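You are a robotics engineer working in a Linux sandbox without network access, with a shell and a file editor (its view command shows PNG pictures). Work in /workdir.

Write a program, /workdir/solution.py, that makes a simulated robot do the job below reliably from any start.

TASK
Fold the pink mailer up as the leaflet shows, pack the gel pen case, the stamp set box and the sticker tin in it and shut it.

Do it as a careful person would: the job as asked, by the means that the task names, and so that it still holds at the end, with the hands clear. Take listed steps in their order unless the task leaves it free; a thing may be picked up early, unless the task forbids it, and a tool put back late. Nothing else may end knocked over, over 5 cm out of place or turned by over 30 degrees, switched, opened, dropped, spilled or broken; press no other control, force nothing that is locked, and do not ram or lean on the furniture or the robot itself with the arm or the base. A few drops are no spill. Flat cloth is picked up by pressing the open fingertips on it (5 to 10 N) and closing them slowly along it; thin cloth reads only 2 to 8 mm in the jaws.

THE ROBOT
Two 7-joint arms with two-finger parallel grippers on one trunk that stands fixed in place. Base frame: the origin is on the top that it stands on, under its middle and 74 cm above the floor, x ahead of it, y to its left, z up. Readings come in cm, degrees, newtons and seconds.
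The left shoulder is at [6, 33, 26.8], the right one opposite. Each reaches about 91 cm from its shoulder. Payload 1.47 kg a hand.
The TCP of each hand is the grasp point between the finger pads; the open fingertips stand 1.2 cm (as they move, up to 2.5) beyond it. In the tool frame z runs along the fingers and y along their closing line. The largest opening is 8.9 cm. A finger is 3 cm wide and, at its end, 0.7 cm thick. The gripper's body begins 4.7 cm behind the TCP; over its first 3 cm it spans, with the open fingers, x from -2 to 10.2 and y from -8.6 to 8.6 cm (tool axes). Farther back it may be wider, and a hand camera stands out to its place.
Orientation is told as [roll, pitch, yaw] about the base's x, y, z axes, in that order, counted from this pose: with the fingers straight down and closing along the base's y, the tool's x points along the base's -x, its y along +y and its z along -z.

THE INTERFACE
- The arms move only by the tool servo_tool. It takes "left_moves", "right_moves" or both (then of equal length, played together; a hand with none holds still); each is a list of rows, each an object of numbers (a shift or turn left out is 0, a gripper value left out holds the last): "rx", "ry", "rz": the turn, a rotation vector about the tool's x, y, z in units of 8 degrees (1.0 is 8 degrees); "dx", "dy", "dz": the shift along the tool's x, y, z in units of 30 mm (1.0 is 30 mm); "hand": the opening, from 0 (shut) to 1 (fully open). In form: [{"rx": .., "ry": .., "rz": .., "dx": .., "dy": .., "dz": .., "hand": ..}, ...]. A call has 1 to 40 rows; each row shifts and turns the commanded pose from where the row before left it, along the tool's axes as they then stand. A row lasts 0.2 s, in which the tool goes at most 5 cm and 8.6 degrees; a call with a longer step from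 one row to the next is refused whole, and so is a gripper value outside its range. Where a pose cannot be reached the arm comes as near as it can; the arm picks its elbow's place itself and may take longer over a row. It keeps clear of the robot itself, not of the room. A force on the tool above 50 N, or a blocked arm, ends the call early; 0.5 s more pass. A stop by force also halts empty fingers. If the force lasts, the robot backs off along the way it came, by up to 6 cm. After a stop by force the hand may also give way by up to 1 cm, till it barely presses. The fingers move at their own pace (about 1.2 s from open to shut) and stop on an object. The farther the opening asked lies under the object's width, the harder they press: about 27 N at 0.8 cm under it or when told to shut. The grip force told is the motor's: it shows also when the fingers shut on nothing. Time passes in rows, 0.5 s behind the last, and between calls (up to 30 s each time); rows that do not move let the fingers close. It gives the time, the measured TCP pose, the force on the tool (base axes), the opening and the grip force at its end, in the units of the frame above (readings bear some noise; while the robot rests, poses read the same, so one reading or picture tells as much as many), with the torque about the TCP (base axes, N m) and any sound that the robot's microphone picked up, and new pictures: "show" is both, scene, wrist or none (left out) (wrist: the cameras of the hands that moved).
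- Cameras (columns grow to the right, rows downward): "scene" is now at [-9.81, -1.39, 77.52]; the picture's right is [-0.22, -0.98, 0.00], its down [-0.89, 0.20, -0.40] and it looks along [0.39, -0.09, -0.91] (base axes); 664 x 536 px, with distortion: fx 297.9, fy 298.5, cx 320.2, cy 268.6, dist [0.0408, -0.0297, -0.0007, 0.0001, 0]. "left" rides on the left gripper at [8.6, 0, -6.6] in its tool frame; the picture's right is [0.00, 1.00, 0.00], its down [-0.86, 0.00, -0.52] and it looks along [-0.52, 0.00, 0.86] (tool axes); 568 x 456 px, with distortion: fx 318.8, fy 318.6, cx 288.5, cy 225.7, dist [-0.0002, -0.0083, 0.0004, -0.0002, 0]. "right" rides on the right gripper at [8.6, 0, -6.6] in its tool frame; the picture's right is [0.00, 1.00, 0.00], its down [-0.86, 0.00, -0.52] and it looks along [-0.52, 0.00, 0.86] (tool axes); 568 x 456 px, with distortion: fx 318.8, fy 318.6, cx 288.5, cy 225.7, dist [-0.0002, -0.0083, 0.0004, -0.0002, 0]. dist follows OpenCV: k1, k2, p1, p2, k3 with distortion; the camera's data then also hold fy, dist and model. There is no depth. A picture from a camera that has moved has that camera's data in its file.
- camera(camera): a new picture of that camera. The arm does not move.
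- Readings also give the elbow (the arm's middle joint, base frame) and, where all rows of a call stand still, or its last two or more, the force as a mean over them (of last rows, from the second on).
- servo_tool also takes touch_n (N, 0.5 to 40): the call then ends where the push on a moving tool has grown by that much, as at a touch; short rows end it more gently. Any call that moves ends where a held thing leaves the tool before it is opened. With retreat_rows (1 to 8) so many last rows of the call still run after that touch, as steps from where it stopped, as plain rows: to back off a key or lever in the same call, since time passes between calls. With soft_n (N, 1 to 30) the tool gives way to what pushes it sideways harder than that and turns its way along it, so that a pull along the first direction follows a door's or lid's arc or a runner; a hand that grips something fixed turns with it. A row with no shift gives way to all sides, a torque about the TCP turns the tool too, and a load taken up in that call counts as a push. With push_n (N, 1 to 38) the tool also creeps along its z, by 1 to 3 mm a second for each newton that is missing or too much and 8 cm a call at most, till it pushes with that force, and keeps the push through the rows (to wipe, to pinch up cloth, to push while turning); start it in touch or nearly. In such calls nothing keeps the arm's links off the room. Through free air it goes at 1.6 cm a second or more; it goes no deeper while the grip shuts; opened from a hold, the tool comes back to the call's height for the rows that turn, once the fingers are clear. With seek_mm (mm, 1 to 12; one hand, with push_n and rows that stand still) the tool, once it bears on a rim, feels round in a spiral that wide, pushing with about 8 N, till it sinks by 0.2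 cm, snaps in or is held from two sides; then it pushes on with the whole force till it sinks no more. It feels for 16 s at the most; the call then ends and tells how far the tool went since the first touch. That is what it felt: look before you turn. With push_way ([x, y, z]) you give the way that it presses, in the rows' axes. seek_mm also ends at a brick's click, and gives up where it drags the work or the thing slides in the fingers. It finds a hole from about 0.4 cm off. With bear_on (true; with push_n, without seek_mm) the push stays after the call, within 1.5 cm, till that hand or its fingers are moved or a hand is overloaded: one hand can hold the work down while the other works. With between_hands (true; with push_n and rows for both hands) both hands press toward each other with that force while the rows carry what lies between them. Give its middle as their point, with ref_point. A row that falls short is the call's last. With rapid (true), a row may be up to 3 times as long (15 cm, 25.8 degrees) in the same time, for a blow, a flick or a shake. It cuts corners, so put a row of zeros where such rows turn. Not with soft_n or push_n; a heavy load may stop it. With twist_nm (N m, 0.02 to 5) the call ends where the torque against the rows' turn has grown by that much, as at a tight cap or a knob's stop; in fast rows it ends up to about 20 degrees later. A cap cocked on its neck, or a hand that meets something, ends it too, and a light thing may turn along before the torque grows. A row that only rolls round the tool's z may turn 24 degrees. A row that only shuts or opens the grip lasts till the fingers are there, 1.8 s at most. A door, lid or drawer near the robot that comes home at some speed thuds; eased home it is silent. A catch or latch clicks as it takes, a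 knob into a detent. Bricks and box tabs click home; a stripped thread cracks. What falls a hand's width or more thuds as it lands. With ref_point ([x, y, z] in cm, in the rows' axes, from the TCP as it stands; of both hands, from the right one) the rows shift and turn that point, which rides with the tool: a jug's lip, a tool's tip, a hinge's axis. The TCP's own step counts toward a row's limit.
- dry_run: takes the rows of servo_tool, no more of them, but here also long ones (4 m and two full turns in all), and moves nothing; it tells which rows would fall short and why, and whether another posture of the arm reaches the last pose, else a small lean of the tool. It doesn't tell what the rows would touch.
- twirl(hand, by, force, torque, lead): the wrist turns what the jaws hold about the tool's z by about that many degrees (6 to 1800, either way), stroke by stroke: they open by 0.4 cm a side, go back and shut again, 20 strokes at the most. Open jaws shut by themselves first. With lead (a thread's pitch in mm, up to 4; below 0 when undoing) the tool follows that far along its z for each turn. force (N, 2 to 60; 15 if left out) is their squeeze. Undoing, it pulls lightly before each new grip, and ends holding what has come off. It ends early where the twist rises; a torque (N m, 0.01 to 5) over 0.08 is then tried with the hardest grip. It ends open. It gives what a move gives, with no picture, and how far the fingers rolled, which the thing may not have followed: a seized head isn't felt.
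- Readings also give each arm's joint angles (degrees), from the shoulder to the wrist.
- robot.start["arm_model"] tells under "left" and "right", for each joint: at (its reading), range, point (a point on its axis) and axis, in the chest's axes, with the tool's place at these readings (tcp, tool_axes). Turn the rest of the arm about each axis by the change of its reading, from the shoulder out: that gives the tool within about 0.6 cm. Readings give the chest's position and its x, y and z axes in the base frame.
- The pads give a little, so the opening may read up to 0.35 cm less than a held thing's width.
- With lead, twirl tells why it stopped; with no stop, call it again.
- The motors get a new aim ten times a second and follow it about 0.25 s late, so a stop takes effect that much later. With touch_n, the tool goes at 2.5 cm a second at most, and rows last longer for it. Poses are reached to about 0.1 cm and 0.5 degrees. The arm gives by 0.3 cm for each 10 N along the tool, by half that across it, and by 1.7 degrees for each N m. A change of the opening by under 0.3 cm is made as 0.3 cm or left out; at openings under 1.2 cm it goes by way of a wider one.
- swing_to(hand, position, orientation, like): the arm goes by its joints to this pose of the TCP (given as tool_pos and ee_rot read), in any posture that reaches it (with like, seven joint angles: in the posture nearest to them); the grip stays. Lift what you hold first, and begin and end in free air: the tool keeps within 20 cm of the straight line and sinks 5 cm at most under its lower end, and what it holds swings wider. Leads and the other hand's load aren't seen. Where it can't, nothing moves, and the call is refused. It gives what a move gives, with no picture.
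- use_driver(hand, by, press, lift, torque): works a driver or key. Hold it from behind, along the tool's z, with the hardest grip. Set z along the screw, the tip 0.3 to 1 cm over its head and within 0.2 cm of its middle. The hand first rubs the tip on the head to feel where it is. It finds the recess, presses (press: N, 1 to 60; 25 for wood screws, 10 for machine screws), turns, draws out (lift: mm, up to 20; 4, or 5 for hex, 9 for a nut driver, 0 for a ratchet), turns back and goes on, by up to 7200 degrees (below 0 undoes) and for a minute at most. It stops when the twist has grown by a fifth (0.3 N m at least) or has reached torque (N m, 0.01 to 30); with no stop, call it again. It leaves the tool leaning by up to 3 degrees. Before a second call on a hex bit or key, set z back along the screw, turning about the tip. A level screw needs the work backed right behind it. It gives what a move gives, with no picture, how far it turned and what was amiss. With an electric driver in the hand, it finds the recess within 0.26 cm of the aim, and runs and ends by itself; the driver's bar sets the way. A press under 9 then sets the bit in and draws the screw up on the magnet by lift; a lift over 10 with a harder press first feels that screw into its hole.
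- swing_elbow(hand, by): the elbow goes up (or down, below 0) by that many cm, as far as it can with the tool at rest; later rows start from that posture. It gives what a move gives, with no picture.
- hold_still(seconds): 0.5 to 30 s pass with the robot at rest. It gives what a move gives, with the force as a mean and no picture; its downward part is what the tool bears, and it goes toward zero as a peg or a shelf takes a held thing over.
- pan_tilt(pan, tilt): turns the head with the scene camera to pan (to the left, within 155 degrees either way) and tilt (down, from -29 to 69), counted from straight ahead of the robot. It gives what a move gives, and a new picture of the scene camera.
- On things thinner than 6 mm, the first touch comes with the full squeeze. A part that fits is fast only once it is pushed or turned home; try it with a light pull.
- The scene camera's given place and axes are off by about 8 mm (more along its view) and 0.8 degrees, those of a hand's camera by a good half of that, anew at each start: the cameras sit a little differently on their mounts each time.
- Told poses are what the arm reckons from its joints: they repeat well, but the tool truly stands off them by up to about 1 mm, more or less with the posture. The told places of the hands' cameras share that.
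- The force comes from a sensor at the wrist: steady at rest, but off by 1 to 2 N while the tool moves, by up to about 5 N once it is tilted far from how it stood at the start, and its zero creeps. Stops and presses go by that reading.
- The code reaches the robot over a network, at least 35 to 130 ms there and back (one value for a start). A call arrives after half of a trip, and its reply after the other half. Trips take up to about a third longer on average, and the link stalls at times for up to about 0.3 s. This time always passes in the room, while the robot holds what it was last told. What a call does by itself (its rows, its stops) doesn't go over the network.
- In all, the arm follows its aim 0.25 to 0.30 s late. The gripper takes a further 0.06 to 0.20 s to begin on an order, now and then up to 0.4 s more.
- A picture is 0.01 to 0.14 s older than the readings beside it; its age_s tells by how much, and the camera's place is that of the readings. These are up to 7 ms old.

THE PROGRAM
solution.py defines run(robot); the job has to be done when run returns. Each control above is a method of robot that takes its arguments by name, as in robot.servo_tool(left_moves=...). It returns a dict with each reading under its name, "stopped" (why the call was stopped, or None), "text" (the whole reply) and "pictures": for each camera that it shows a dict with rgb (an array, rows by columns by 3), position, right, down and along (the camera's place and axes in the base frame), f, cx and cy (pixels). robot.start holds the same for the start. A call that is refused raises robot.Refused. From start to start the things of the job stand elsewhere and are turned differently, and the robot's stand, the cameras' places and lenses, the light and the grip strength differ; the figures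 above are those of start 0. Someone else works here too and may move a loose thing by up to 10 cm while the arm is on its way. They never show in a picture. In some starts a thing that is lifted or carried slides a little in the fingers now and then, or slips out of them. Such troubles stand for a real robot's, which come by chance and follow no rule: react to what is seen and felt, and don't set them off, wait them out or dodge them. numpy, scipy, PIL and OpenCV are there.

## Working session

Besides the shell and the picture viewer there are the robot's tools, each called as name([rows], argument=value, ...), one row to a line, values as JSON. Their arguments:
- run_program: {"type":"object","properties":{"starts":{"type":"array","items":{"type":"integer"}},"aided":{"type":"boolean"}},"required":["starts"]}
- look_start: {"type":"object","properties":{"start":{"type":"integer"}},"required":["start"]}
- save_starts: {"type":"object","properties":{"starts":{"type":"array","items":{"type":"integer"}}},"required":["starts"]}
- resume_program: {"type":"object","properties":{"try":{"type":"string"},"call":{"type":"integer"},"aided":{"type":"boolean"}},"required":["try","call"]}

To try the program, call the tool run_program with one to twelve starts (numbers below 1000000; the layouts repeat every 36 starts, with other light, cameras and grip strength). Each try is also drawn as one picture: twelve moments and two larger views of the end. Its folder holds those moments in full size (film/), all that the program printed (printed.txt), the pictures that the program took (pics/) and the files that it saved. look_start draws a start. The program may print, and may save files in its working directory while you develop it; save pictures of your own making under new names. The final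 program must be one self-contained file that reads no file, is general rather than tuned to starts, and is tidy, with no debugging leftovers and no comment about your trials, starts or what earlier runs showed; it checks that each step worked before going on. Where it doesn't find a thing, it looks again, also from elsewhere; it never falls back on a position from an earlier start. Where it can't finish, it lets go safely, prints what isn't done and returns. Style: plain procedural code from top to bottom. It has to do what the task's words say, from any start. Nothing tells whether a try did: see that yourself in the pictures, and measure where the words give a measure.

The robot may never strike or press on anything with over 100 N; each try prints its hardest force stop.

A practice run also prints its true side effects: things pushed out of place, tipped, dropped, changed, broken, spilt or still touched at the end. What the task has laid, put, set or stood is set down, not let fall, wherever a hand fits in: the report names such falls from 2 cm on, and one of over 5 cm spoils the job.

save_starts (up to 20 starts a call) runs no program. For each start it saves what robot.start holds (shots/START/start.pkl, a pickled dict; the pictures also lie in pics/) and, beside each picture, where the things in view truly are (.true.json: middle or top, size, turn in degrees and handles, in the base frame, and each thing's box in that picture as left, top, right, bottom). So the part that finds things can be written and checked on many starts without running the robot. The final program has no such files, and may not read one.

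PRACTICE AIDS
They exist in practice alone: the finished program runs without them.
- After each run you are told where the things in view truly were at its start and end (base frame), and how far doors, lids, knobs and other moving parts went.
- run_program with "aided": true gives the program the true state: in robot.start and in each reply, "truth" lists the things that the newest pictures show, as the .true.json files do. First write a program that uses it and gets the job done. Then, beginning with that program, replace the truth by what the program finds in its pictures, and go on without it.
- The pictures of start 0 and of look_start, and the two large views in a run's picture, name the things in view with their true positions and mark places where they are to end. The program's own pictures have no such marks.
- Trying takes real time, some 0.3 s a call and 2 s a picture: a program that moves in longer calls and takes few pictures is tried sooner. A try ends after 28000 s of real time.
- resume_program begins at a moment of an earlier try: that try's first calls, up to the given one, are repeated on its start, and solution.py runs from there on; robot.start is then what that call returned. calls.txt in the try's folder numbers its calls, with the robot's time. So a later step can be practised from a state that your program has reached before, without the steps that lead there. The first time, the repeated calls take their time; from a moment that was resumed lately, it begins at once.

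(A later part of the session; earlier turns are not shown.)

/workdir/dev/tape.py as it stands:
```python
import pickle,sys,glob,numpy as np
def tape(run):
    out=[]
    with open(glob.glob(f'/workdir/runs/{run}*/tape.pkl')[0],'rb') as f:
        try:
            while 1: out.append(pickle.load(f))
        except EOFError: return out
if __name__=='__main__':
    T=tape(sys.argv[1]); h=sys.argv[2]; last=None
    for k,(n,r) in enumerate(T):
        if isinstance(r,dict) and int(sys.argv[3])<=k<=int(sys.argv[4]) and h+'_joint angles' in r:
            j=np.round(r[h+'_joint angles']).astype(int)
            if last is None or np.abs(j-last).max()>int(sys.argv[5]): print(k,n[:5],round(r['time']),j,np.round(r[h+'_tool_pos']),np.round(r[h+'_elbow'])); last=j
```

```bash
cd /workdir; sed -n 1,340p src/g_steps.py
```

```text
# ---------------------------------------------------------------- finding things

def in_place(hand, way):
    return placed(STATE['box'], sided(hand, way))


def follow(hand, way, step=3.0, swivel=8.0):
    if not move(hand, in_place(hand, way), step, swivel):
        raise Trouble(f'the {hand} hand could not go its way')


def go_to(hand, way, height=0.0):
    """Brings a hand through free air to a waypoint by the mailer."""
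    if not travel(hand, eased(hand, in_place(hand, way)[0]), height):
        raise Trouble(f'the {hand} hand could not get to its place')


def raised(waypoint, height):
    return shift(z=height) @ waypoint[0], waypoint[1]


def survey():
    """Looks over the table from above until the blank and the things to pack are found."""
    move_hands({hand: [(aim(hand)[0], 0.0)] for hand in HANDS})
    pictures, fits = [], {name: (0.25, None) for name in ITEMS}
    for x, y, lean in ((38, 36, 15), (46, 36, 38), (38, 16, 15), (30, 58, 15), (52, 20, 30)):
        for hand in HANDS:
            waypoint = sided(hand, [fingers_at([x, y, 45], tool_axes(Z * cos(lean) - X * sin(lean), X))])[0]
            if len(pictures) < 2 and swing(hand, waypoint) or travel(hand, waypoint):
                pictures.append(take_picture(hand))
                for name in ITEMS:
                    fits[name] = max(fits[name], find_item(pictures[-1], name, MAP_CORNER, MAP_SIZE, 0.4), key=lambda fit: fit[0])
        B = find_blank(pictures) if len(pictures) > 2 else None
        if B is not None and all(I is not None for _, I in fits.values()):
            STATE['items'] = {name: I for name, (_, I) in fits.items()}
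            STATE['box'] = fit_mailer(pictures, B, {})[0]
            map_room(pictures, STATE['box'])
            return
    raise Trouble('the blank or one of the things to pack is not to be seen')


def look(hand, loose=(), picture=None):
    """Updates the mailer's pose and its loose creases from a hand's camera. Tells whether it was seen well."""
    picture = picture or take_picture(hand)
    B, folds, rough = STATE['box'], STATE['folds'], not STATE['mount'][hand].any()
    fits = [fit_mailer([picture], B, folds, loose, rough)]
    if fits[0][3] < 0.75:
        guesses = [(B, dict(folds, **{name: folds.get(name, 0) + change})) for name in loose[:1] for change in (-45, -30, -15, 15, 30)]
        fits += [fit_mailer([picture], *guess, loose, rough) for guess in guesses + [(search_mailer(picture, B, folds), folds)]]
    B, folds, _, share = max(fits, key=lambda fit: fit[3] + 0.1 * (fit is fits[0]))
    STATE['share'] = share  # dev
    if share > 0.5:
        STATE['box'], STATE['folds'] = B, folds
    return share > 0.5


def calibrate(lead):
    """Views the flat blank from two sides with each camera, to learn where it lies and how the cameras sit."""
    for _ in range(3):
        pictures, poses = [], []
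        for hand in (lead, OTHER[lead]):
            if within_reach(hand, LOOKOUT):
                travel(hand, eased(hand, in_place(hand, LOOKOUT)[0]))
        for hand in (lead, OTHER[lead]):
            for way in (OVERLOOK, LOOKOUT):
                if within_reach(hand, way) and travel(hand, eased(hand, in_place(hand, way)[0])):
                    untwist(hand)
                    picture = take_picture(hand)
                    if look(hand, picture=picture):
                        pictures.append(picture)
                        poses.append(STATE['box'])
        if len(poses) > 1 and max(pose_gap(B, poses[-1]) for B in poses) < 2.5:
            B, _, mounts, share = fit_mailer(pictures, STATE['box'], {}, calibrate=True)
            note('calibrated', len(pictures), round(share, 2), {h: m.round(1) for h, m in mounts.items()})
            if share > 0.7:
                STATE['box'], STATE['mount'] = B, mounts
                return
    raise Trouble('the blank is not to be seen well enough')


# ---------------------------------------------------------------- folding the tray

def set_folds(**angles):
    STATE['folds'].update({name.replace('_', ' '): angle for name, angle in angles.items()})


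def feel_down(hand, push, depth, step):
    """Lowers a hand step by step, by a depth at most, until it bears on something with this force."""
    zero = force(hand)[2]
    for _ in range(int(depth / step)):
        nudge(hand, -step * Z)
        if force(hand)[2] - zero > push:
            return


def drag():
    """Where the flat blank lies too near or too far, drags it by its floor. Gives the hand that is to lead."""
    for _ in range(6):
        before = STATE['box']
        cost, lead = min((starting_unease(hand, before[None])[0], hand) for hand in HANDS)
        hand = max(HANDS, key=lambda hand: leeway(hand, before[None], [ON_FLOOR])[0])
        path = plan_drag(hand)[:7] if cost > 12 else []
        note('lead', lead, round(cost), [np.round([*B[:2, 3], yaw_of(B)]) for B in [STATE['box']] + path[-1:]], STATE.get('planned'))
        if len(path) < 2:
            break
        go_to(hand, [raised(ON_FLOOR, 20)])
        if look(hand) and pose_gap(before, STATE['box']) < 3:
            follow(hand, [raised(ON_FLOOR, 0.6)])
            press_down(hand, 11)
            G = inverse(before) @ aim(hand)[0]
            move(hand, [(B @ G, ON_FLOOR[1]) for B in path], 1.5)
            nudge(hand, 20 * Z)
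            STATE['box'] = path[len(path) * 2 // 3]
        if not look(hand):
            check(hand)
    return lead


def lift_front(hand, y):
    """Raises the front wall by friction on its edge, gets a finger under it and pinches it. Tells whether it is held."""
    follow(hand, [pad(13.0, y, 1.0, 3), pad(12.9, y, 0.25, 3)])
    feel_down(hand, 2.5, 0.5, 0.12)
    for inward, down in ((1.0, 0.25), (0.35, 0.1)):
        nudge(hand, STATE['box'][:3, :3] @ [-inward, 0, -down], 0.2)
    arc = [pad(HALF_DEPTH + WALL * cos(a) - 0.9, y, (WALL - 0.5) * sin(a) - 0.25, 3) for a in (4, 10, 20, 30, 42)]
    for way, step in ((arc, 0.5), ([pad(13.5, y, 4, 3)] + lifting_way(y)[:-2], 3.0), (lifting_way(y)[-2:], 0.5)):
        if not move(hand, in_place(hand, way), step):
            return False
    return 0.15 < grip(hand, 0) < 0.6


def raise_front(lead, attempt):
    """One hand pins the floor while the other raises the front wall. Each attempt pins it in another way."""
    helper = OTHER[lead]
    spot, y = lifting_choices()[np.argsort(lifting_unease(lead, STATE['box'][None])[:, 0])[attempt]]
    before = STATE['box']
    go_to(lead, [pad(13.4, y + 4, 13, 3)])
    go_to(helper, [raised(spot, 8)])
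    if not look(lead) or pose_gap(before, STATE['box']) > 2:
        return False
    pinned = move(helper, in_place(helper, [raised(spot, 0.4)]), 2.0) and press_down(helper, 26)
    held = pinned and look(lead) and lift_front(lead, y)
    nudge(helper, 10 * Z)
    if held:
        set_folds(front=LIFTED)
    else:
        grip(lead, FULL)
        nudge(lead, 9 * Z)
    return held


def holding(hand, least=0.15):
    if opening(hand) < least:
        raise Trouble(f'the mailer has slipped from the {hand} hand')


def slide(lead, lying):
    """Slides the mailer by its front wall to a good place for the next stage; the other hand goes along above it."""
    helper = OTHER[lead]
    path = plan_slide(lead, lying)
    note('plan', lying[-1], len(path), [np.round([*B[:2, 3], yaw_of(B)]) for B in path[-1:]], STATE['planned'])
    if path:
        go_to(helper, LOOKOUT)
        G = inverse(STATE['box']) @ aim(lead)[0]
        move_hands({lead: [(B @ G, 0.0) for B in path], helper: [eased(helper, placed(B, sided(helper, LOOKOUT))[0]) for B in path]}, 2.2, 6.0)
        STATE['box'] = measured(lead) @ inverse(G)
        STATE['box'] = flat_pose(*STATE['box'][:2, 3], yaw_of(STATE['box']))
        holding(lead)
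    return bool(path)


def within_reach(hand, way):
    return leeway(hand, np.eye(4)[None], [eased(hand, in_place(hand, way)[0])])[0] > -1


def check(hand, loose=()):
    """Looks at the mailer from the side, and from above if that shows too little. Gives the picture."""
    for way in (LOOKOUT, pokes([(12, 18, 28)], 15), pokes([(8, 6, 36)], 0)):
        if within_reach(hand, way):
            go_to(hand, way)
            untwist(hand)
            picture = take_picture(hand)
            if look(hand, loose, picture):
                return picture
    raise Trouble('the mailer is not to be seen as it should be')


def own_grip(hand):
    """The pose that a hand holds in the mailer's frame, as the left hand's."""
    return sided(hand, [(inverse(STATE['box']) @ aim(hand)[0], 0.0)])[0][0]


def tip_floor(lead):
    """Tips the floor over the pinned back wall, so far that the crease keeps most of a right angle, and lays it down again."""
    helper, G, zero = OTHER[lead], own_grip(lead), force(lead)[2]
    spot = tipping_choices()[np.argmin(tipping_unease(lead, STATE['box'][None]))]
    go_to(helper, [raised(spot, 12)])
    follow(helper, [raised(spot, 3), raised(spot, 0.4)])
    if not press_down(helper, 15):
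        raise Trouble('the back wall could not be pinned')
    follow(lead, [(tipped(a) @ G, 0.0) for a in np.linspace(0, 105, 12)[1:]])
    # Once the helper has gone, only the pressure on the floor keeps the back wall from sliding.
    sunk = 0.0
    while sunk < 0.7 and force(lead)[2] - zero < 11:
        sunk += 0.12
        nudge(lead, -0.12 * Z)
    follow(helper, [(shift(-0.5, 0.5, 1.7) @ spot[0], 0.0), (shift(-4, 15, 20) @ spot[0], 0.0)])
    go_to(helper, pokes([(4, 21, 24)], 25))
    for angles in ((110, 115), (120, 125), (130, 134, 138)):
        note('  tip', angles[0], round(sunk, 2), force(lead).round())
        if not move(lead, in_place(lead, [(shift(z=-sunk * (138 - a) / 33) @ tipped(a) @ G, 0.0) for a in angles])) or force(lead)[2] - zero > 30:
            break
    else:
        wait(10)
    follow(lead, [(tipped(a) @ G, 0.0) for a in np.linspace(angles[0], 0, 14)[1:]])


def raise_back(lead):
    helper = OTHER[lead]
    follow(lead, [(about([HALF_DEPTH, 0, CARD / 2], Y, LIFTED - 90) @ own_grip(lead), 0.0)], 1.0, 4.0)
    set_folds(front=90)
    check(helper)
    for _ in range(3):
        tip_floor(lead)
        holding(lead)
        set_folds(back=66)
        check(helper, ('back',))
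        if STATE['folds']['back'] > 57:
            return
    raise Trouble('the back wall does not stay up')


def fold_ears(hand, up):
    """Folds the two ears on one side in, far enough to spring back to a right angle."""
    follow(hand, TO_FRONT_EAR + ear_way(1, 90, 3))
    wait(3)
    follow(hand, TO_BACK_EAR + ear_way(-1, min(STATE['folds']['back'] + 3, 90), up))
    wait(3)
    follow(hand, FROM_BACK_EAR)
    set_folds(**{hand + ' front ear': 92, hand + ' back ear': 92})


def take_ears(hand):
    """Pinches the two folded ears and takes the mailer over from the other hand. The front wall is first made to lean
    like the back wall; pressing the ears down then rights both."""
    other, angle = OTHER[hand], np.clip(STATE['folds']['back'], 77.5, 79.5)
    hinge = STATE['box'] @ about([HALF_DEPTH, 0, CARD / 2], Y, 90 - angle) @ inverse(STATE['box'])
    move(other, placed(hinge, [aim(other)]), 1.0, 4.0)
    follow(hand, [straddle(0, 9, 10, 4.0), straddle(0, 9, 2.0, 4.0)])
    follow(hand, [straddle(0, 9.1, 2.0, 1.0)], 0.5)
    grip(hand, 0)
    holding(hand)
    grip(other, 3)
    nudge(other, 8 * Z)
    zero = force(hand)[2]
    feel_down(hand, 4, 1.6, 0.2)
    goal = measured(hand)[2, 3] - 0.085 * (89 - angle)
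    for _ in range(12):
        over = measured(hand)[2, 3] - goal
        if over < 0.1 or force(hand)[2] - zero > 25:
            break
        nudge(hand, -np.clip(over - 0.15, 0.1, 0.3) * Z)
    note('  pressed', round(force(hand)[2] - zero), round(measured(hand)[2, 3] - goal, 2), round(measured(hand)[2, 3] - 2.4, 2))
    nudge(hand, (measured(hand)[2, 3] - aim(hand)[0][2, 3] - 0.05) * Z, 0.3)
    set_folds(back=88, front=88)


def roll_side(hand):
    """Raises a side wall, rolls it over the ears and presses its tabs into the floor, while the other hand holds the far side."""
    other = OTHER[hand]
    G = own_grip(other)
    follow(hand, UNDER_SIDE[:1])
    follow(other, [(shift(z=1.5) @ about([0, HALF_WIDTH, 0], -X, 8) @ G, 0.0)], 1.0, 3.0)
    follow(hand, UNDER_SIDE[1:], 2.0)
    follow(other, [(G, 0.0)], 1.0, 3.0)
    holding(other)
    follow(hand, SIDE_UP, 2.0)
    clicks = STATE['clicks']
    follow(hand, SIDE_OVER, 1.0)
    grip(hand, 0)
    note('side', hand, 'width', opening(hand), 'clicks', STATE['clicks'] - clicks)
    nudge(hand, -0.3 * Z)
    grip(hand, 3)
    follow(hand, [straddle(0.5, 9.25, 9, 3), straddle(0.5, 9.2, 8.7, 0)])
    grip(hand, 0)
    follow(hand, [straddle(0.5, 9.2, 7.6, 0)])
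    press_down(hand, 22)
    nudge(hand, 2.5 * Z)
    note('  clicks', STATE['clicks'] - clicks)
    if STATE['clicks'] == clicks:
        raise Trouble(f'the tabs of the {hand} side have not clicked home')
    set_folds(**{f'{hand} {name}': 90 for name in ('outer', 'top', 'inner', 'front ear', 'back ear')})


def take_side(hand):
    """Pinches a finished side wall and takes the mailer over from the other hand."""
    other = OTHER[hand]
    follow(hand, [straddle(0.5, 9.25, 9.5, 3.5)])
    grip(hand, 3.5)
    follow(hand, [straddle(0.5, 9.25, 2.3, 3.5)])
    follow(hand, [straddle(0.5, 9.25, 2.3, 1.3)], 0.5)
    grip(hand, 0)
    holding(hand, 0.6)
    grip(other, 3)
    follow(other, [straddle(0, 9.25, 10, 3)])


def bend_lid_back(hand):
    """Leaves the lid leaning back, to make room for a hand in the tray."""
    follow(hand, bending_way())
    wait(3)
    follow(hand, bending_way()[3:4] + pokes([(0, 5, 14.5), (2, 16, 15)]))
    set_folds(lid=-21)


def take_front(hand, y):
    go_to(hand, [front_pinch(y, 10.5, 2.4)])
    grip(hand, 2.4)
    follow(hand, [front_pinch(y, 3, 2.4)])
    follow(hand, [front_pinch(y)])
    grip(hand, 0)
    holding(hand)


def let_go(hand):
    grip(hand, 2.4)
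    nudge(hand, 8 * Z)


def fold_tray():
    """Folds the blank into an open tray. Gives the hand that has led."""
    for attempt in range(6):
        lead = drag()
        calibrate(lead)
        if raise_front(lead, attempt):
            break
    else:
        raise Trouble('the front wall could not be raised')
    helper = OTHER[lead]
    slide(lead, FLAT)
```

```bash
cd /workdir; sed -n 340,650p src/g_steps.py
```

```text
    slide(lead, FLAT)
    raise_back(lead)
    if slide(lead, WALLED):
        check(helper, ('back',))
    fold_ears(helper, 1.5)
    follow(helper, RIGHTING_BACK)
    set_folds(back=79)
    check(helper, ('back',))
    take_ears(helper)
    check(lead)
    bend_lid_back(lead)
    check(lead, ('lid',))
    fold_ears(lead, 1.8)
    check(lead, ('lid',))
    roll_side(lead)
    take_side(lead)
    check(helper, ('lid',))
    roll_side(helper)
    set_folds(front=89, back=89)
    check(helper, ('lid',))
    let_go(lead)
    if plan_slide(lead, FORMED):
        take_front(lead, 4)
        slide(lead, FORMED)
        let_go(lead)
    return lead


# ---------------------------------------------------------------- packing

OVER_RIM, OVER_LID = 10.0, 29.0


def lid_gap(way):
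    """How far a hand keeps from the lid on a way."""
    points = rim_points(STATE['box'], STATE['folds'])[:, 0]
    points = points[points[:, 2] > RIM + 1]
    gaps = []
    for T, width in way:
        balls = hand_balls(width)
        gaps.append(np.min(np.linalg.norm(apply(T, balls[:, :3])[:, None] - points, axis=-1) - balls[:, 3:]))
    return min(gaps)


def cross(hand, waypoint, carrying=False):
    """Takes a hand to a waypoint, by the side of the mailer or else over its lid."""
    here, B = aim(hand), STATE['box']
    ends = apply(inverse(B), [here[0][:3, 3], waypoint[0][:3, 3]])
    inner = np.argmin(np.linalg.norm(ends[:, :2], axis=1))
    T, width = (here, waypoint)[inner]
    aside = [eased(hand, (B @ shift(1, 20 * np.sign(ends[1 - inner, 1])) @ inverse(B) @ T, width))]
    for stops in ([], aside):
        ways = [round_shoulder(hand, a, b) for a, b in zip([here] + stops, stops + [waypoint])]
        way = sum(ways, [])
        rows = split_into_rows({hand: way}, 3.0, 15.0)[hand]
        if lid_gap(rows) > min(2.0, lid_gap([here, waypoint]) - 0.5) and stretch(hand, np.array([T for T, _ in rows])).min() > SHORTEST:
            note('  cross low', len(stops))
            if move(hand, way, 3.5, 8.4, carrying=carrying) or STATE['reply']['stopped']:
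                return not STATE['reply']['stopped']
            break
    note('  cross high')
    return travel(hand, waypoint, OVER_LID, 3.5, carrying)


def park(hand):
    """Puts a hand out to its side, where it leaves the table to the other one."""
    waypoint = sided(hand, [fingers_at([38, 66, 32], tool_axes(Z, X))])[0]
    if pose_gap(aim(hand)[0], waypoint[0]) > 1 and not travel(hand, waypoint, OVER_LID):
        raise Trouble(f'the {hand} hand could not get out of the way')


def spot_item(picture, name, reach=14.0):
    """Updates an item's pose from a picture, if it shows near its last place. Gives how far off it was, or None."""
    last = STATE['items'][name]
    margin, base = reach + 9, last[2, 3]
    fit, I = find_item(picture, name, last[:2, 3] - margin, (2 * margin,) * 2, 0.3, base)
    if fit > 0.2:
        fit, I = find_item(picture, name, I[:2, 3] - 10, (20, 20), 0.1, base, yaw_of(I) + np.arange(-6, 7))
    STATE['fit'] = fit  # dev
    if fit < 0.35:
        note('  item not seen', round(fit, 2))
        return None
    STATE['items'][name] = I = I @ flat_pose(0, 0, 180 * (last[:3, 0] @ I[:3, 0] < 0))
    check_item(name, I, pose_gap(last, I))  # dev
    return pose_gap(last, I)


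def choose_grasp(I, target):
    """The hand and its grasp on an item that leave the arm the most room, there and at the target."""
    choices = []
    for hand in HANDS:
        taking = grasp_leeway(hand, I[None])[:, 0]
        putting = grasp_leeway(hand, np.array([target, target @ flat_pose(0, 0, 180)])).max(1)
        choices += [(min(a, b, 8) + 0.01 * (a + b) - (k >= 2) * 3, hand, G) for k, (a, b, G) in enumerate(zip(taking, putting, grasps()))]
    return max(choices, key=lambda choice: choice[0])[1:]


def pick(hand, name, G):
    """Looks at an item on the way down to it, grips it and lifts it. Gives the hand's pose in its frame, or None."""
    width = ITEMS[name][0][1]
    wide = width + (1.0 if inside(name) else 2.2)

    def over(height, gap=wide):
        T = STATE['items'][name] @ G
        return eased(hand, fingers_at(T[:3, 3] + height * Z, T[:3, :3], gap))

    if not cross(hand, over(13)):
        return None
    off = spot_item(take_picture(hand), name)
    if off is None:
        seek_item(hand, name)
    if off is None or off > 4 or not move(hand, [over(4)]):
        return None
    off = spot_item(take_picture(hand), name)
    if off is not None and off < 3 and move(hand, [over(3), over(2)]):
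        zero = force(hand)[2]
        if move(hand, [over(0)], 1.0) and force(hand)[2] - zero < 4 + 20 * inside(name):
            move(hand, [over(0, width)], 0.5)
            if abs(grip(hand, 0) - width) < 0.45:
                held = inverse(STATE['items'][name]) @ aim(hand)[0]
                if nudge(hand, (OVER_RIM - STATE['items'][name][2, 3]) * Z, 2.0, carrying=True):
                    return held
    note('  pick failed', force(hand).round())
    grip(hand, wide)
    nudge(hand, 10 * Z)
    return None


def seek_item(hand, name):
    """Looks for an item from higher up, round its last place and then over the whole table."""
    last = STATE['items'][name]
    for x, y in (last[:2, 3], (34, 25 * SIDE[hand]), (40, 0), (25, 55 * SIDE[hand])):
        if travel(hand, eased(hand, fingers_at([x + 5, y, 36], tool_axes(Z, X))), OVER_LID):
            fit, I = find_item(take_picture(hand), name, MAP_CORNER, MAP_SIZE, 0.4, 0.0)
            if fit > 0.25:
                STATE['items'][name] = I
                return
    raise Trouble(f'the {name} is not to be seen')


def inside(name):
    x, y, _ = apply(inverse(STATE['box']), STATE['items'][name][:3, 3])
    return abs(x) < HALF_DEPTH - 1.5 and abs(y) < HALF_WIDTH - 3


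def packed(name):
    """Whether an item lies in the tray, clear of where the lid's wings and its tuck flap will go."""
    x, y, _ = np.abs(apply(inverse(STATE['box']) @ STATE['items'][name], [(*p, 0) for p in oblong(*ITEMS[name][0][:2])])).T
    return x.max() < 4.4 and y.max() < 7.3


def put(hand, name, held, level):
    """Carries an item to the tray, sets it down and looks at the two. The deeper the hand goes, the farther it keeps from the lid."""
    width = ITEMS[name][0][1]

    def over(height, aside=0.0):
        return eased(hand, (shift(z=height) @ there @ held @ shift(aside), aim(hand)[1]))

    for _ in range(3):
        places = [STATE['box'] @ flat_pose(1.2 - 0.3 * level, 0, yaw, level) for yaw in (90, -90)]
        there = max(places, key=lambda F: leeway(hand, F[None], [(held, 0)])[0])
        down = cross(hand, over(OVER_RIM - level), carrying=True) and move(hand, [over(2.5)], 2.0, carrying=True, touch_n=12)
        down = down and move(hand, [over(0.25)], 1.0, carrying=True)
        note('  put', down, opening(hand), force(hand).round())
        if down or opening(hand) < width - 0.6 or 'left the tool' in (STATE['reply']['stopped'] or ''):
            break
        nudge(hand, (OVER_LID - measured(hand)[2, 3]) * Z, carrying=True)
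        look(hand, ('lid',))
    else:
        raise Trouble(f'the {name} does not go into the tray')
    STATE['items'][name] = flat_pose(*(measured(hand) @ inverse(held))[:2, 3], yaw_of(there), level * down)
    grip(hand, width + 0.8)
    nudge(hand, max(12 - measured(hand)[2, 3], 3) * Z)
    cross(hand, over(19, 3))
    picture = take_picture(hand)
    look(hand, (), picture)
    if spot_item(picture, name) is None:
        seek_item(hand, name)
    note('  in box', np.round([*(inverse(STATE['box']) @ STATE['items'][name])[:2, 3], yaw_of(inverse(STATE['box']) @ STATE['items'][name]) % 180], 1))


def pack_item(name, level):
    for _ in range(6):
        hand, G = choose_grasp(STATE['items'][name], STATE['box'] @ flat_pose(0, 0, 90, level))
        note('  with', hand)
        park(OTHER[hand])
        untwist(hand)
        held = pick(hand, name, G)
        if held is not None:
            put(hand, name, held, level)
        if packed(name):
            return
    raise Trouble(f'the {name} could not be packed')


def pack():
    level = CARD
    for name in ITEMS:
        pack_item(name, level)
        level += ITEMS[name][0][2]


# ---------------------------------------------------------------- shutting

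def sticks_out(picture, angles):
    """Whether a picture shows pink where the mailer would reach with some creases at these angles, but should not."""
    wanted, other = (silhouette(picture, STATE['box'], dict(STATE['folds'], **changes)) for changes in ({}, angles))
    region = (other > 0) & (cv2.dilate(wanted, np.ones((11, 11))) == 0) & (picture['free'] > 0)
    note('  sticks out', region.sum(), np.sum(picture['pink'][region] > 0.2))
    return np.sum(picture['pink'][region] > 0.2) > 0.35 * max(region.sum(), 200)


def fold_wing(hand):
    for _ in range(3):
        check(hand, ('lid',))
        sweep, out = wing_way(STATE['folds']['lid'])
        follow(hand, sweep)
        wait(4)
        follow(hand, out + pokes([(0, 21, 17)], 42) + WING_VIEW)
        set_folds(**{hand + ' wing': 97})
        if not sticks_out(take_picture(hand), {hand + ' wing': 25}):
            return
    raise Trouble(f'the {hand} wing of the lid does not stay folded')


def hold_by_rim(hand):
    go_to(hand, [on_rim(13, 12)])
    grip(hand, FULL)
    follow(hand, [on_rim(9.1, 9), on_rim(9.1, 7.7)])
    if not press_down(hand, 26):
        raise Trouble('the tray could not be held down')


def tuck_flap(hand):
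    """Pushes the lid down, bends its flap and leads that behind the front wall."""
    start = STATE['folds']['lid']
    behind = lid_spot(start - 15, 9.5)
    follow(hand, edges([behind], 19, 1, 0) + edges([behind], 6, 1, 0))
    follow(hand, edges([lid_spot(a, 9.5) for a in (*np.arange(start, 80, 15), 80, 89)], 6, 1, 0), 2.0)
    wait(6)
    follow(hand, edges([(8.9, 7.2)]) + TUCK_BEND, 1.0)
    wait(2)
    follow(hand, TUCK_ROUND, 2.0)
    follow(hand, TUCK_IN, 1.0)
    follow(hand, edges([(7, 8), (7, 14)]))


def press_lid(hand):
    """Presses the lid home and tells whether it stays there."""
    follow(hand, edges([(4, 15)], 2, 1, 0))
    follow(hand, LID_HOME, 1.0)
    wait(6)
    nudge(hand, 8 * Z)
    set_folds(lid=90, tuck=90)
    follow(hand, LID_VIEW)
    picture = take_picture(hand)
    return not any(sticks_out(picture, angles) for angles in ({'lid': 55, 'tuck': 50}, {'lid': 74}))


def shut(lead):
    helper = OTHER[lead]
    for hand in HANDS:
        go_to(hand, LOOKOUT, 24)
    check(lead, ('lid',))
    take_front(lead, 2)
    fold_wing(helper)
    hold_by_rim(helper)
    let_go(lead)
    fold_wing(lead)
    check(lead, ('lid',))
    for _ in range(4):
        if STATE['folds'].get('tuck', 0) < 80:
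            tuck_flap(lead)
        if press_lid(lead):
            return
        set_folds(lid=58, tuck=55)
        check(lead, ('tuck', 'lid'))
    raise Trouble('the lid does not stay shut')


def stand_clear():
    """Sets down what a hand still carries, lets go and raises both hands."""
    for hand in HANDS:
        take_measured_aim(hand)
        if aim(hand)[1] == 0 and opening(hand) > 3:
            nudge(hand, -measured(hand)[2, 3] * Z, 1.0, touch_n=6)
        if aim(hand)[1] == 0 and opening(hand) > 0.15:
            grip(hand, opening(hand) + 1.5)
    for hand in HANDS:
        nudge(hand, max(24 - measured(hand)[2, 3], 0) * Z)


def run(robot):
    begin(robot)
    to_do = ['folding the mailer', 'packing it', 'shutting it']
    try:
        survey()
        lead = fold_tray()
        to_do.pop(0)
        pack()
        to_do.pop(0)
        shut(lead)
        print('Done: the mailer is folded, packed and shut.')
    except (Trouble, robot.Refused) as why:
        note('TROUBLE', why)
        print(f'Not done: {", ".join(to_do)}; {why}.')
    stand_clear()
```

```bash
cd /workdir/dev; cat dev.py mk.py; cat sm.py lw.sh fz.py; cat ../runs/072_start13/log.txt
```

```text
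import builtins, pickle, time as _time
_log = open('log.txt', 'w')
NCALL = [0]
def note(*a):
    if TAPE: return
    builtins.print(f"[{STATE['reply'].get('time', 0):.0f}s c{NCALL[0]}]", *a, file=_log, flush=True)
TRACED = ('raise_front', 'raise_back', 'fold_ears', 'take_ears', 'roll_side', 'take_side', 'bend_lid_back', 'pack_item', 'shut', 'fold_wing', 'tuck_flap', 'press_lid', 'drag')
REPLAY = None; WATCH = (); TAPE = []; STAGE = ['']
def _pack(out):
    if isinstance(out, dict) and out.get('pictures'):
        return dict(out, pictures={k: dict(p, rgb=cv2.imencode('.png', p['rgb'])[1].tobytes()) for k, p in out['pictures'].items()})
    return out
def _unpack(out):
    if isinstance(out, dict) and out.get('pictures'):
        return dict(out, pictures={k: dict(p, rgb=cv2.imdecode(np.frombuffer(p['rgb'], np.uint8), 1)) for k, p in out['pictures'].items()})
    return out
def _record(n, out):
    with open('tape.pkl', 'ab') as f: pickle.dump((n, out), f)
class Spy:
    def __init__(s, r): s.r = r; s.Refused = r.Refused; s.start = r.start
    def __getattr__(s, n):
        f = getattr(s.r, n)
        def g(**k):
            while TAPE and TAPE[0][0] == 'peek': _record(*TAPE.pop(0)); NCALL[0] += 1
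            NCALL[0] += 1
            if TAPE:
                m, out = TAPE.pop(0); assert m == n, (m, n, NCALL); _record(m, out); out = _unpack(out)
                if not TAPE: builtins.print('--- live', NCALL[0], STATE['reply']['time'], s.r.start.get('time'), file=_log, flush=True)
                if isinstance(out, str): raise s.Refused(out)
            else:
                try: out = f(**k)
                except s.Refused as why: _record(n, str(why)); raise
                _record(n, _pack(out))
            if n == 'camera': STATE['truth'] = out.get('truth', [])
            return out
        return g
def begin(robot):
    start = robot.start
    if REPLAY:
        import glob
        with open(glob.glob(f'/workdir/runs/{REPLAY[0]}*/tape.pkl')[0], 'rb') as f: TAPE.extend(pickle.load(f) for _ in range(REPLAY[1] + 1))
        start = _unpack(TAPE.pop(0)[1])
    _record('start', _pack(start))
    STATE['robot'] = Spy(robot); STATE['reply'] = start
    load_arms(start)
    STATE['aim'] = {h: (measured(h), opening(h)) for h in HANDS}
def peek(tag='', camera='scene'):
    if TAPE: return
    NCALL[0] += 1; STATE['truth'] = STATE['robot'].r.camera(camera=camera).get('truth', []); _record('peek', None)
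    B = STATE['box']; s = ' ' + tag
    for h in HANDS:
        p = apply(inverse(B) @ measured(h), [0, 0, tip_length(opening(h))]); f = B[:3, :3].T @ force(h)
        s += f' {h[0].upper()}({p[0]:.1f} {p[1]:.1f} {p[2]:.2f} w{opening(h):.1f} F {f[0]:.0f} {f[1]:.0f} {f[2]:.0f})'
    note(s, _off(B), *[f'{_short(k)}={v:.{1 if k in ("front", "back") else 0}f}' for k, v in sorted(true_folds().items()) if abs(v - STATE['folds'].get(k, 0)) > 2.5 or k in ('front', 'back')])
_move_hands = move_hands
def move_hands(ways, *a, **k):
    if TAPE or STAGE[-1] not in WATCH: return _move_hands(ways, *a, **k)
    for targets in zip(*ways.values()):
        ok = _move_hands({h: [t] for h, t in zip(ways, targets)}, *a, **k); peek()
        if not ok: return False
    return True
def true_folds():
    out = {}
    for t in STATE.get('truth', []):
        if 'now' in t:
            n = t['name'][12:].replace('left', '#').replace('right', 'left').replace('#', 'right')
            for a, b in (('front wall', 'front'), ('back wall', 'back'), ('tuck flap', 'tuck'), ('outer wall', 'outer'), ('inner wall', 'inner'), ('wall top', 'top'), ('lid wing', 'wing')): n = n.replace(a, b)
            out[n] = t['now']
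    return out
_short = lambda k: "".join(w[0] for w in k.split()) if " " in k else k
def _off(B, name='pink mailer', turn_=90):
    m = next((t for t in STATE.get('truth', []) if t['name'] == name), None)
    if not m: return '?'
    c = apply(inverse(B), m['centre']); return f"({c[0]:.1f} {c[1]:.1f} z{m['centre'][2]:.1f} y{(m['yaw']-turn_-yaw_of(B)+90)%180-90:.0f} t{m['tilt']})"
def check_item(name, I, off): note('  item fit', round(STATE['fit'], 2), 'off', round(off, 1), 'true at', _off(I, name, 0))
_take = take_picture
def take_picture(hand):
    p = _take(hand); q = {k: v for k, v in p.items() if k not in ('rgb', 'red', 'blue', 'light', 'pink', 'free')}
    import sys; fr = sys._getframe(1); names = []
    while fr and len(names) < 4: names.append(f'{fr.f_code.co_name}'); fr = fr.f_back
    q.update(png=cv2.imencode('.png', p['rgb'])[1].tobytes(), tag='<'.join(n for n in names if n not in ('look', '_look', 'check')), call=NCALL[0], truth=STATE['truth'], folds=true_folds(), box=STATE.get('box'), guess=dict(STATE['folds']), mount=dict(STATE['mount']))
    with open('shots.pkl', 'ab') as f: pickle.dump(q, f)
    return p
_look = look
def look(hand, loose=(), picture=None):
    before = STATE['box']; ok = _look(hand, loose, picture); d = inverse(before) @ STATE['box']; tf = true_folds()
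    note(f"look {hand[0]} {'ok' if ok else 'BAD'} {STATE['share']:.2f} moved({d[0,3]:.1f} {d[1,3]:.1f} {yaw_of(d):.0f})", *[f"{_short(n)}={STATE['folds'].get(n, 0):.0f}" for n in loose], '| true', _off(STATE['box']),
         *[f'{_short(k)}={v:.0f}' for k, v in tf.items() if k in loose or abs(v - STATE['folds'].get(k, 0)) > 4])
    return ok
def _traced(name):
    f = globals()[name]
    def g(*a, **k):
        note('==', name, *[x for x in a if isinstance(x, str)]); STAGE.append(name)
        try: return f(*a, **k)
        finally: STAGE.pop()
    globals()[name] = g
for _n in TRACED: 
    if _n in globals(): _traced(_n)
# mk.py [RUN:CALL] [watch=a,b] [old=f,g] [files] : joins src and dev helpers into solution.py
# old=f,g : keep the replayed run's own source, and take only these functions from src
import sys, glob, re
new = ''.join(open(f).read() for f in sorted(glob.glob('../src/*.py')))
src = new + open('dev.py').read()
for a in sys.argv[1:]:
    if a.startswith('watch='): src += f'WATCH = {tuple(a[6:].split(","))!r}\n'
    elif a.startswith('old='):
        tail = src[src.rindex('REPLAY = ('):]
        src = open(glob.glob(f'../runs/{run}*/solution.py')[0]).read() + tail
        for n in a[4:].split(','):
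            r = new[new.index(f'def {n}('):]; src += '\n' + r[:re.search(r'\n\n\n(?=\S)|\n*\Z', r).start()] + f'\nif {n!r} in TRACED: _traced({n!r})\n'
    elif ':' in a: run = a.split(':')[0]; src += f'REPLAY = ({run!r}, {a.split(":")[1]})\n'
    else: src += open(a).read()
open('../solution.py', 'w').write(src); compile(src, 'solution.py', 'exec')
import sys,glob,re
for a in sys.argv[1:]:
  for d in sorted(glob.glob(f'/workdir/runs/{a}*')):
    L=open(d+'/log.txt').read().replace('np.float64','').replace('array','').splitlines(); print('#',d[14:],L[-1].split(']')[0]+']',open(d+'/printed.txt').read().strip()[-300:])
    for k,l in enumerate(L):
        show=re.search(r'stopped|short|BAD|TROUBLE|failed|not seen|refused|no posture|elbow|put False|again',l) or ('] lead' in l and (l.count('[')>3 or int(l.split()[4])>10))
        m=re.search(r'look \w ok ([\d.]+) moved\((\S+) (\S+) (\S+)\).*true \((\S+) (\S+) z(\S+) y(\S+) t(\S+)\)',l)
        if m:
            s,dx,dy,dr,x,y,z,r,t=map(float,m.groups())
            show=show or s<0.65 or max(abs(dx),abs(dy))>1.5 or abs(dr)>4 or (k>5 and (max(abs(x),abs(y))>0.45 or abs(r)>2)) or z>0.6
            if 'pressed' in L[k-1]: l=L[k-1].split(']')[1]+l.split('true')[1]; show=1
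            elif k==len(L)-1: show=1
        if '] side ' in l: l+=L[k+1].split(']')[1]; show=not re.search(r'width (0\.[89]|1\.0).*clicks 2$',l)
        if 'sticks out' in l and float(l.split()[-1])>30: show=1
        if show: print('  ',re.sub(r'; the commanded.*|\(the readings.*|..\w+ hand out of reach.*?can: |; short by.*','',l)[:260])
cat /workdir/runs/$1*/log.txt | sed 's/back=[0-9.]* //; s/front=[0-9.]* //; s/l[it]=[0-9]* //g; s/r[it]=[0-9]* \?//g; s/ L(.*F [-0-9 ]*) R/ R/; s/ w0.0//; s/ z0.2//; s/^\[[0-9]*s /[/' | cut -c1-150
from tape import *
T=tape(sys.argv[1])
for k in range(int(sys.argv[2]),int(sys.argv[3])+1):
    r=T[k][1]
    if isinstance(r,dict) and 'left_tool_pos' in r: print(k,T[k][0][:3],*[f"{h[0]}{np.round(r[h+'_tool_pos'],2)} F{np.round(r[h+'_wrist_force']).astype(int)} w{r[h+'_gripper_width']:.1f}"+(f" {np.round(r[h+'_joint angles']).astype(int)}" if h in sys.argv[4:] else '') for h in('left','right')])
[18s c9] == drag
[18s c9] lead right 0 [array([ 20., -22.,  -3.])] None
[27s c13] look r ok 0.95 moved(-0.0 -0.6 -0) | true (-0.2 0.0 z0.2 y1 t0)
[30s c15] look l ok 0.67 moved(0.3 -0.2 1) | true (-0.5 0.3 z0.2 y0 t0)
[34s c17] look l ok 0.95 moved(-0.3 0.4 -0) | true (-0.2 -0.2 z0.2 y0 t0)
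[34s c17] calibrated 3 0.87 {'left': array([ 0.3,  0.1,  0. , -0.4,  0.2,  0.2]), 'right': array([ 0. , -0.2,  0.6, -0.3,  0.2, -0.5])}
[34s c17] == raise_front right
[41s c20] look r ok 0.93 moved(-0.1 0.1 0) | true (-0.0 -0.0 z0.2 y0 t0)
[46s c25] look r ok 0.94 moved(0.0 -0.2 0) | true (-0.1 0.0 z0.2 y0 t0)
[65s c37] plan tuck 15 [array([ 42., -22.,  -8.])] (np.float64(1.5), np.float64(0.0))
[74s c39] == raise_back right
[76s c42] look l ok 0.71 moved(0.4 -0.2 1) | true (-0.4 -0.2 z0.1 y-0 t1)
[95s c54]   tip 110 0.48 [-3. -2. 21.]
[96s c55]   tip 120 0.48 [-6. -2. 20.]
[97s c56]   tip 130 0.48 [-2. -1.  6.]
[113s c60] short: left 4.9 [  54.1   55.6  -68.8   58.5 -104.6  -94.5  175.2] ['left hand out of reach, approached as far as the arm can: row 2 (row 2: joint 6, 7 at its end (1 is at the shoulder); short by 2.4 cm and 0.0 degrees)', "left joints allow a turn about the tool's z of: [360.0, 0.0]"]
[118s c63] look l ok 0.71 moved(-0.1 0.0 -0) back=67 | true (-0.3 -0.2 z0.1 y0 t1) back=66
[118s c63] plan inner 0 [] (np.float64(0.0), np.float64(0.1))
[118s c63] == fold_ears left
[145s c71] look l BAD 0.47 moved(0.0 0.0 -0) back=79 | true (-0.4 -0.1 z0.5 y0 t3) back=82
[147s c73] look l BAD 0.42 moved(0.0 0.0 -0) back=79 | true (-0.4 -0.1 z0.5 y0 t3) back=82
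[149s c75] look l ok 0.68 moved(0.1 -0.4 1) back=82 | true (-0.4 0.3 z0.5 y-0 t3) back=82
[149s c75] == take_ears left
[168s c92]   pressed 8 0.06 0.26
[173s c95] look r ok 0.61 moved(0.6 -0.4 -1) | true (-0.9 0.1 z-0.5 y2 t11) back=83 front=80
[173s c95] == bend_lid_back right
[184s c100] look r ok 0.56 moved(-0.9 -0.2 -0) lid=-19 | true (-0.3 0.1 z-0.3 y0 t9) back=82 front=80 lid=-24
[184s c100] == fold_ears right
[204s c107] look r BAD 0.28 moved(0.0 0.0 -0) lid=-19 | true (-0.5 0.2 z-0.6 y1 t17) back=81 front=77 lid=-20
[206s c109] look r BAD 0.47 moved(0.0 0.0 -0) lid=-19 | true (-0.5 0.2 z-0.6 y1 t17) back=81 front=77 lid=-20 rfe=1
[208s c111] look r BAD 0.37 moved(0.0 0.0 -0) lid=-19 | true (-0.5 0.2 z-0.6 y1 t17) back=81 front=77 lid=-20 rfe=1
[208s c111] TROUBLE the mailer is not to be seen as it should be
```

```bash
cd /workdir/dev; python3 mk.py 072_start13:63 watch=fold_ears,take_ears; ls ../runs/072_start13 ../runs/072_start13/film; cat v1.py | head -40
```

```text
../runs/072_start13:
calls.txt
film
film.png
log.txt
pics
printed.txt
shots.pkl
solution.py
tape.pkl

../runs/072_start13/film:
00_0s.png
01_18s.png
02_34s.png
03_50s.png
04_70s.png
05_81s.png
06_98s.png
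07_117s.png
08_143s.png
09_168s.png
10_192s.png
11_214s.png
from off import *
ims=[]
for a in sys.argv[1:]:
    run,c=a.split(':'); s=next(s for s in load(run) if s['call']==int(c)); STATE['mount']=s['mount']; p=old(s); B=tbox(s)
    B,folds,_,share=fit_mailer([p],B,s['folds']); print(a,round(share,2),len(outline(p,B,folds)[0]),err(B,tbox(s)),'pink',np.median(p['pink'][silhouette(p,B,folds)*p['free']>0]).round(2))
    ims.append(overlay(p,B,folds))
sheet(ims,3 if len(ims)>4 else 2,0.85)
```

resume_program(try="072_start13", call=63, aided=true)

```text
start 13: the program ran to its end; ended at 254 s after 149 calls; force stops 0; side effects: order box right dust is still touched; order box right back ear is still touched; picture: runs/073_start13/film.png
truly, at the start (base frame, cm): pink mailer middle [19.8, -22.3, 0.2], turned 88.0 degrees; gel pen case middle [10.7, 14.0, 1.4], turned 97.0 degrees; pink mailer inside top [19.4, -22.3, 0.3], turned 88.0 degrees; stamp set box middle [19.1, 15.1, 1.5], turned 97.0 degrees; sticker tin middle [27.5, 16.2, 1.4], turned 97.0 degrees; pink mailer front wall middle [28.9, -22.7, 0.2], turned to 0.0 degrees (shut 90.0, open 0.0); pink mailer left front ear middle [28.3, -34.5, 0.2], turned to -0.0 degrees (shut 90.0, open 0.0); pink mailer right front ear middle [29.3, -10.9, 0.2], turned to -0.0 degrees (shut 90.0, open 0.0); pink mailer right inner wall middle [20.6, -2.1, 0.2], turned to 0.0 degrees (shut 90.0, open 0.0); pink mailer left outer wall middle [19.3, -35.3, 0.2], turned to -0.0 degrees (shut 90.0, open 0.0); pink mailer right wall top middle [20.5, -5.7, 0.2], turned to 0.0 degrees (shut 90.0, open 0.0); order board middle [19.1, 15.1, 0.3], turned 97.0 degrees; pink mailer left wall top middle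 [19.1, -38.9, 0.2], turned to 0.0 degrees (shut 90.0, open 0.0); pink mailer right outer wall middle [20.3, -9.4, 0.2], turned to -0.0 degrees (shut 90.0, open 0.0); pink mailer left inner wall middle [19.0, -42.6, 0.2], turned to 0.0 degrees (shut 90.0, open 0.0); pink mailer back wall middle [10.7, -21.9, 0.2], turned to -0.0 degrees (shut 90.0, open 0.0)
truly, at the end (base frame, cm): pink mailer middle [45.2, -17.9, 15.5], turned 114.0 degrees; gel pen case middle [10.7, 14.0, 1.4], turned 97.0 degrees; pink mailer inside top [45.0, -18.2, 15.8], turned 114.0 degrees; stamp set box middle [19.1, 15.1, 1.5], turned 97.0 degrees; sticker tin middle [27.5, 16.2, 1.4], turned 97.0 degrees; pink mailer right back ear middle [41.3, -14.3, 24.3], turned to 109.1 degrees (shut 90.0, open 0.0); pink mailer tuck flap middle [43.9, -30.0, 36.4], turned to 0.0 degrees (shut 90.0, open 0.0); pink mailer right outer wall middle [40.5, -7.4, 21.3], turned to 0.0 degrees (shut 90.0, open 0.0); pink mailer right front ear middle [48.5, -7.9, 20.2], turned to 92.4 degrees (shut 90.0, open 0.0); pink mailer back wall middle [42.3, -22.3, 21.0], turned to 69.1 degrees (shut 90.0, open 0.0); pink mailer right wall top middle [39.2, -4.3, 22.9], turned to -0.0 degrees (shut 90.0, open 0.0); pink mailer right lid wing middle [39.5, -17.1, 33.8], turned to -1.0 degrees (shut 90.0, open 0.0); pink mailer lid middle [43.6, -26.0, 28.9], turned to -17.2 degrees (shut 90.0, open 0.0); pink mailer front wall middle [52.3, -14.0, 14.1], turned to 51.6 degrees (shut 90.0, open 0.0); pink mailer right inner wall middle [37.9, -1.4, 24.6], turned to -0.0 degrees (shut 90.0, open 0.0); pink mailer left lid wing middle [47.5, -35.0, 24.0], turned to 0.4 degrees (shut 90.0, open 0.0)
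truly, parts that move: pink mailer front wall turns from 90 (shut) to 0 (open) degrees: 0 at the start, -45.1 to 90.5 on the way, 51.6 at the end; pink mailer left front ear turns from 90 (shut) to 0 (open) degrees: -0 at the start, -0 to 1.4 on the way, 1.3 at the end; pink mailer right front ear turns from 90 (shut) to 0 (open) degrees: -0 at the start, -0 to 167.3 on the way, 92.4 at the end; pink mailer right inner wall turns from 90 (shut) to 0 (open) degrees: 0 at the start, 0 to 0 on the way, -0 at the end; pink mailer left outer wall turns from 90 (shut) to 0 (open) degrees: -0 at the start, -1.9 to 0.9 on the way, 0.9 at the end; pink mailer right wall top turns from 90 (shut) to 0 (open) degrees: 0 at the start, 0 to 0 on the way, -0 at the end; pink mailer left wall top turns from 90 (shut) to 0 (open) degrees: 0 at the start, 0 to 0.2 on the way, 0.2 at the end; pink mailer right outer wall turns from 90 (shut) to 0 (open) degrees: -0 at the start, -0.7 to 1 on the way, 0 at the end
Not done: folding the mailer, packing it, shutting it; the mailer is not to be seen as it should be.
```

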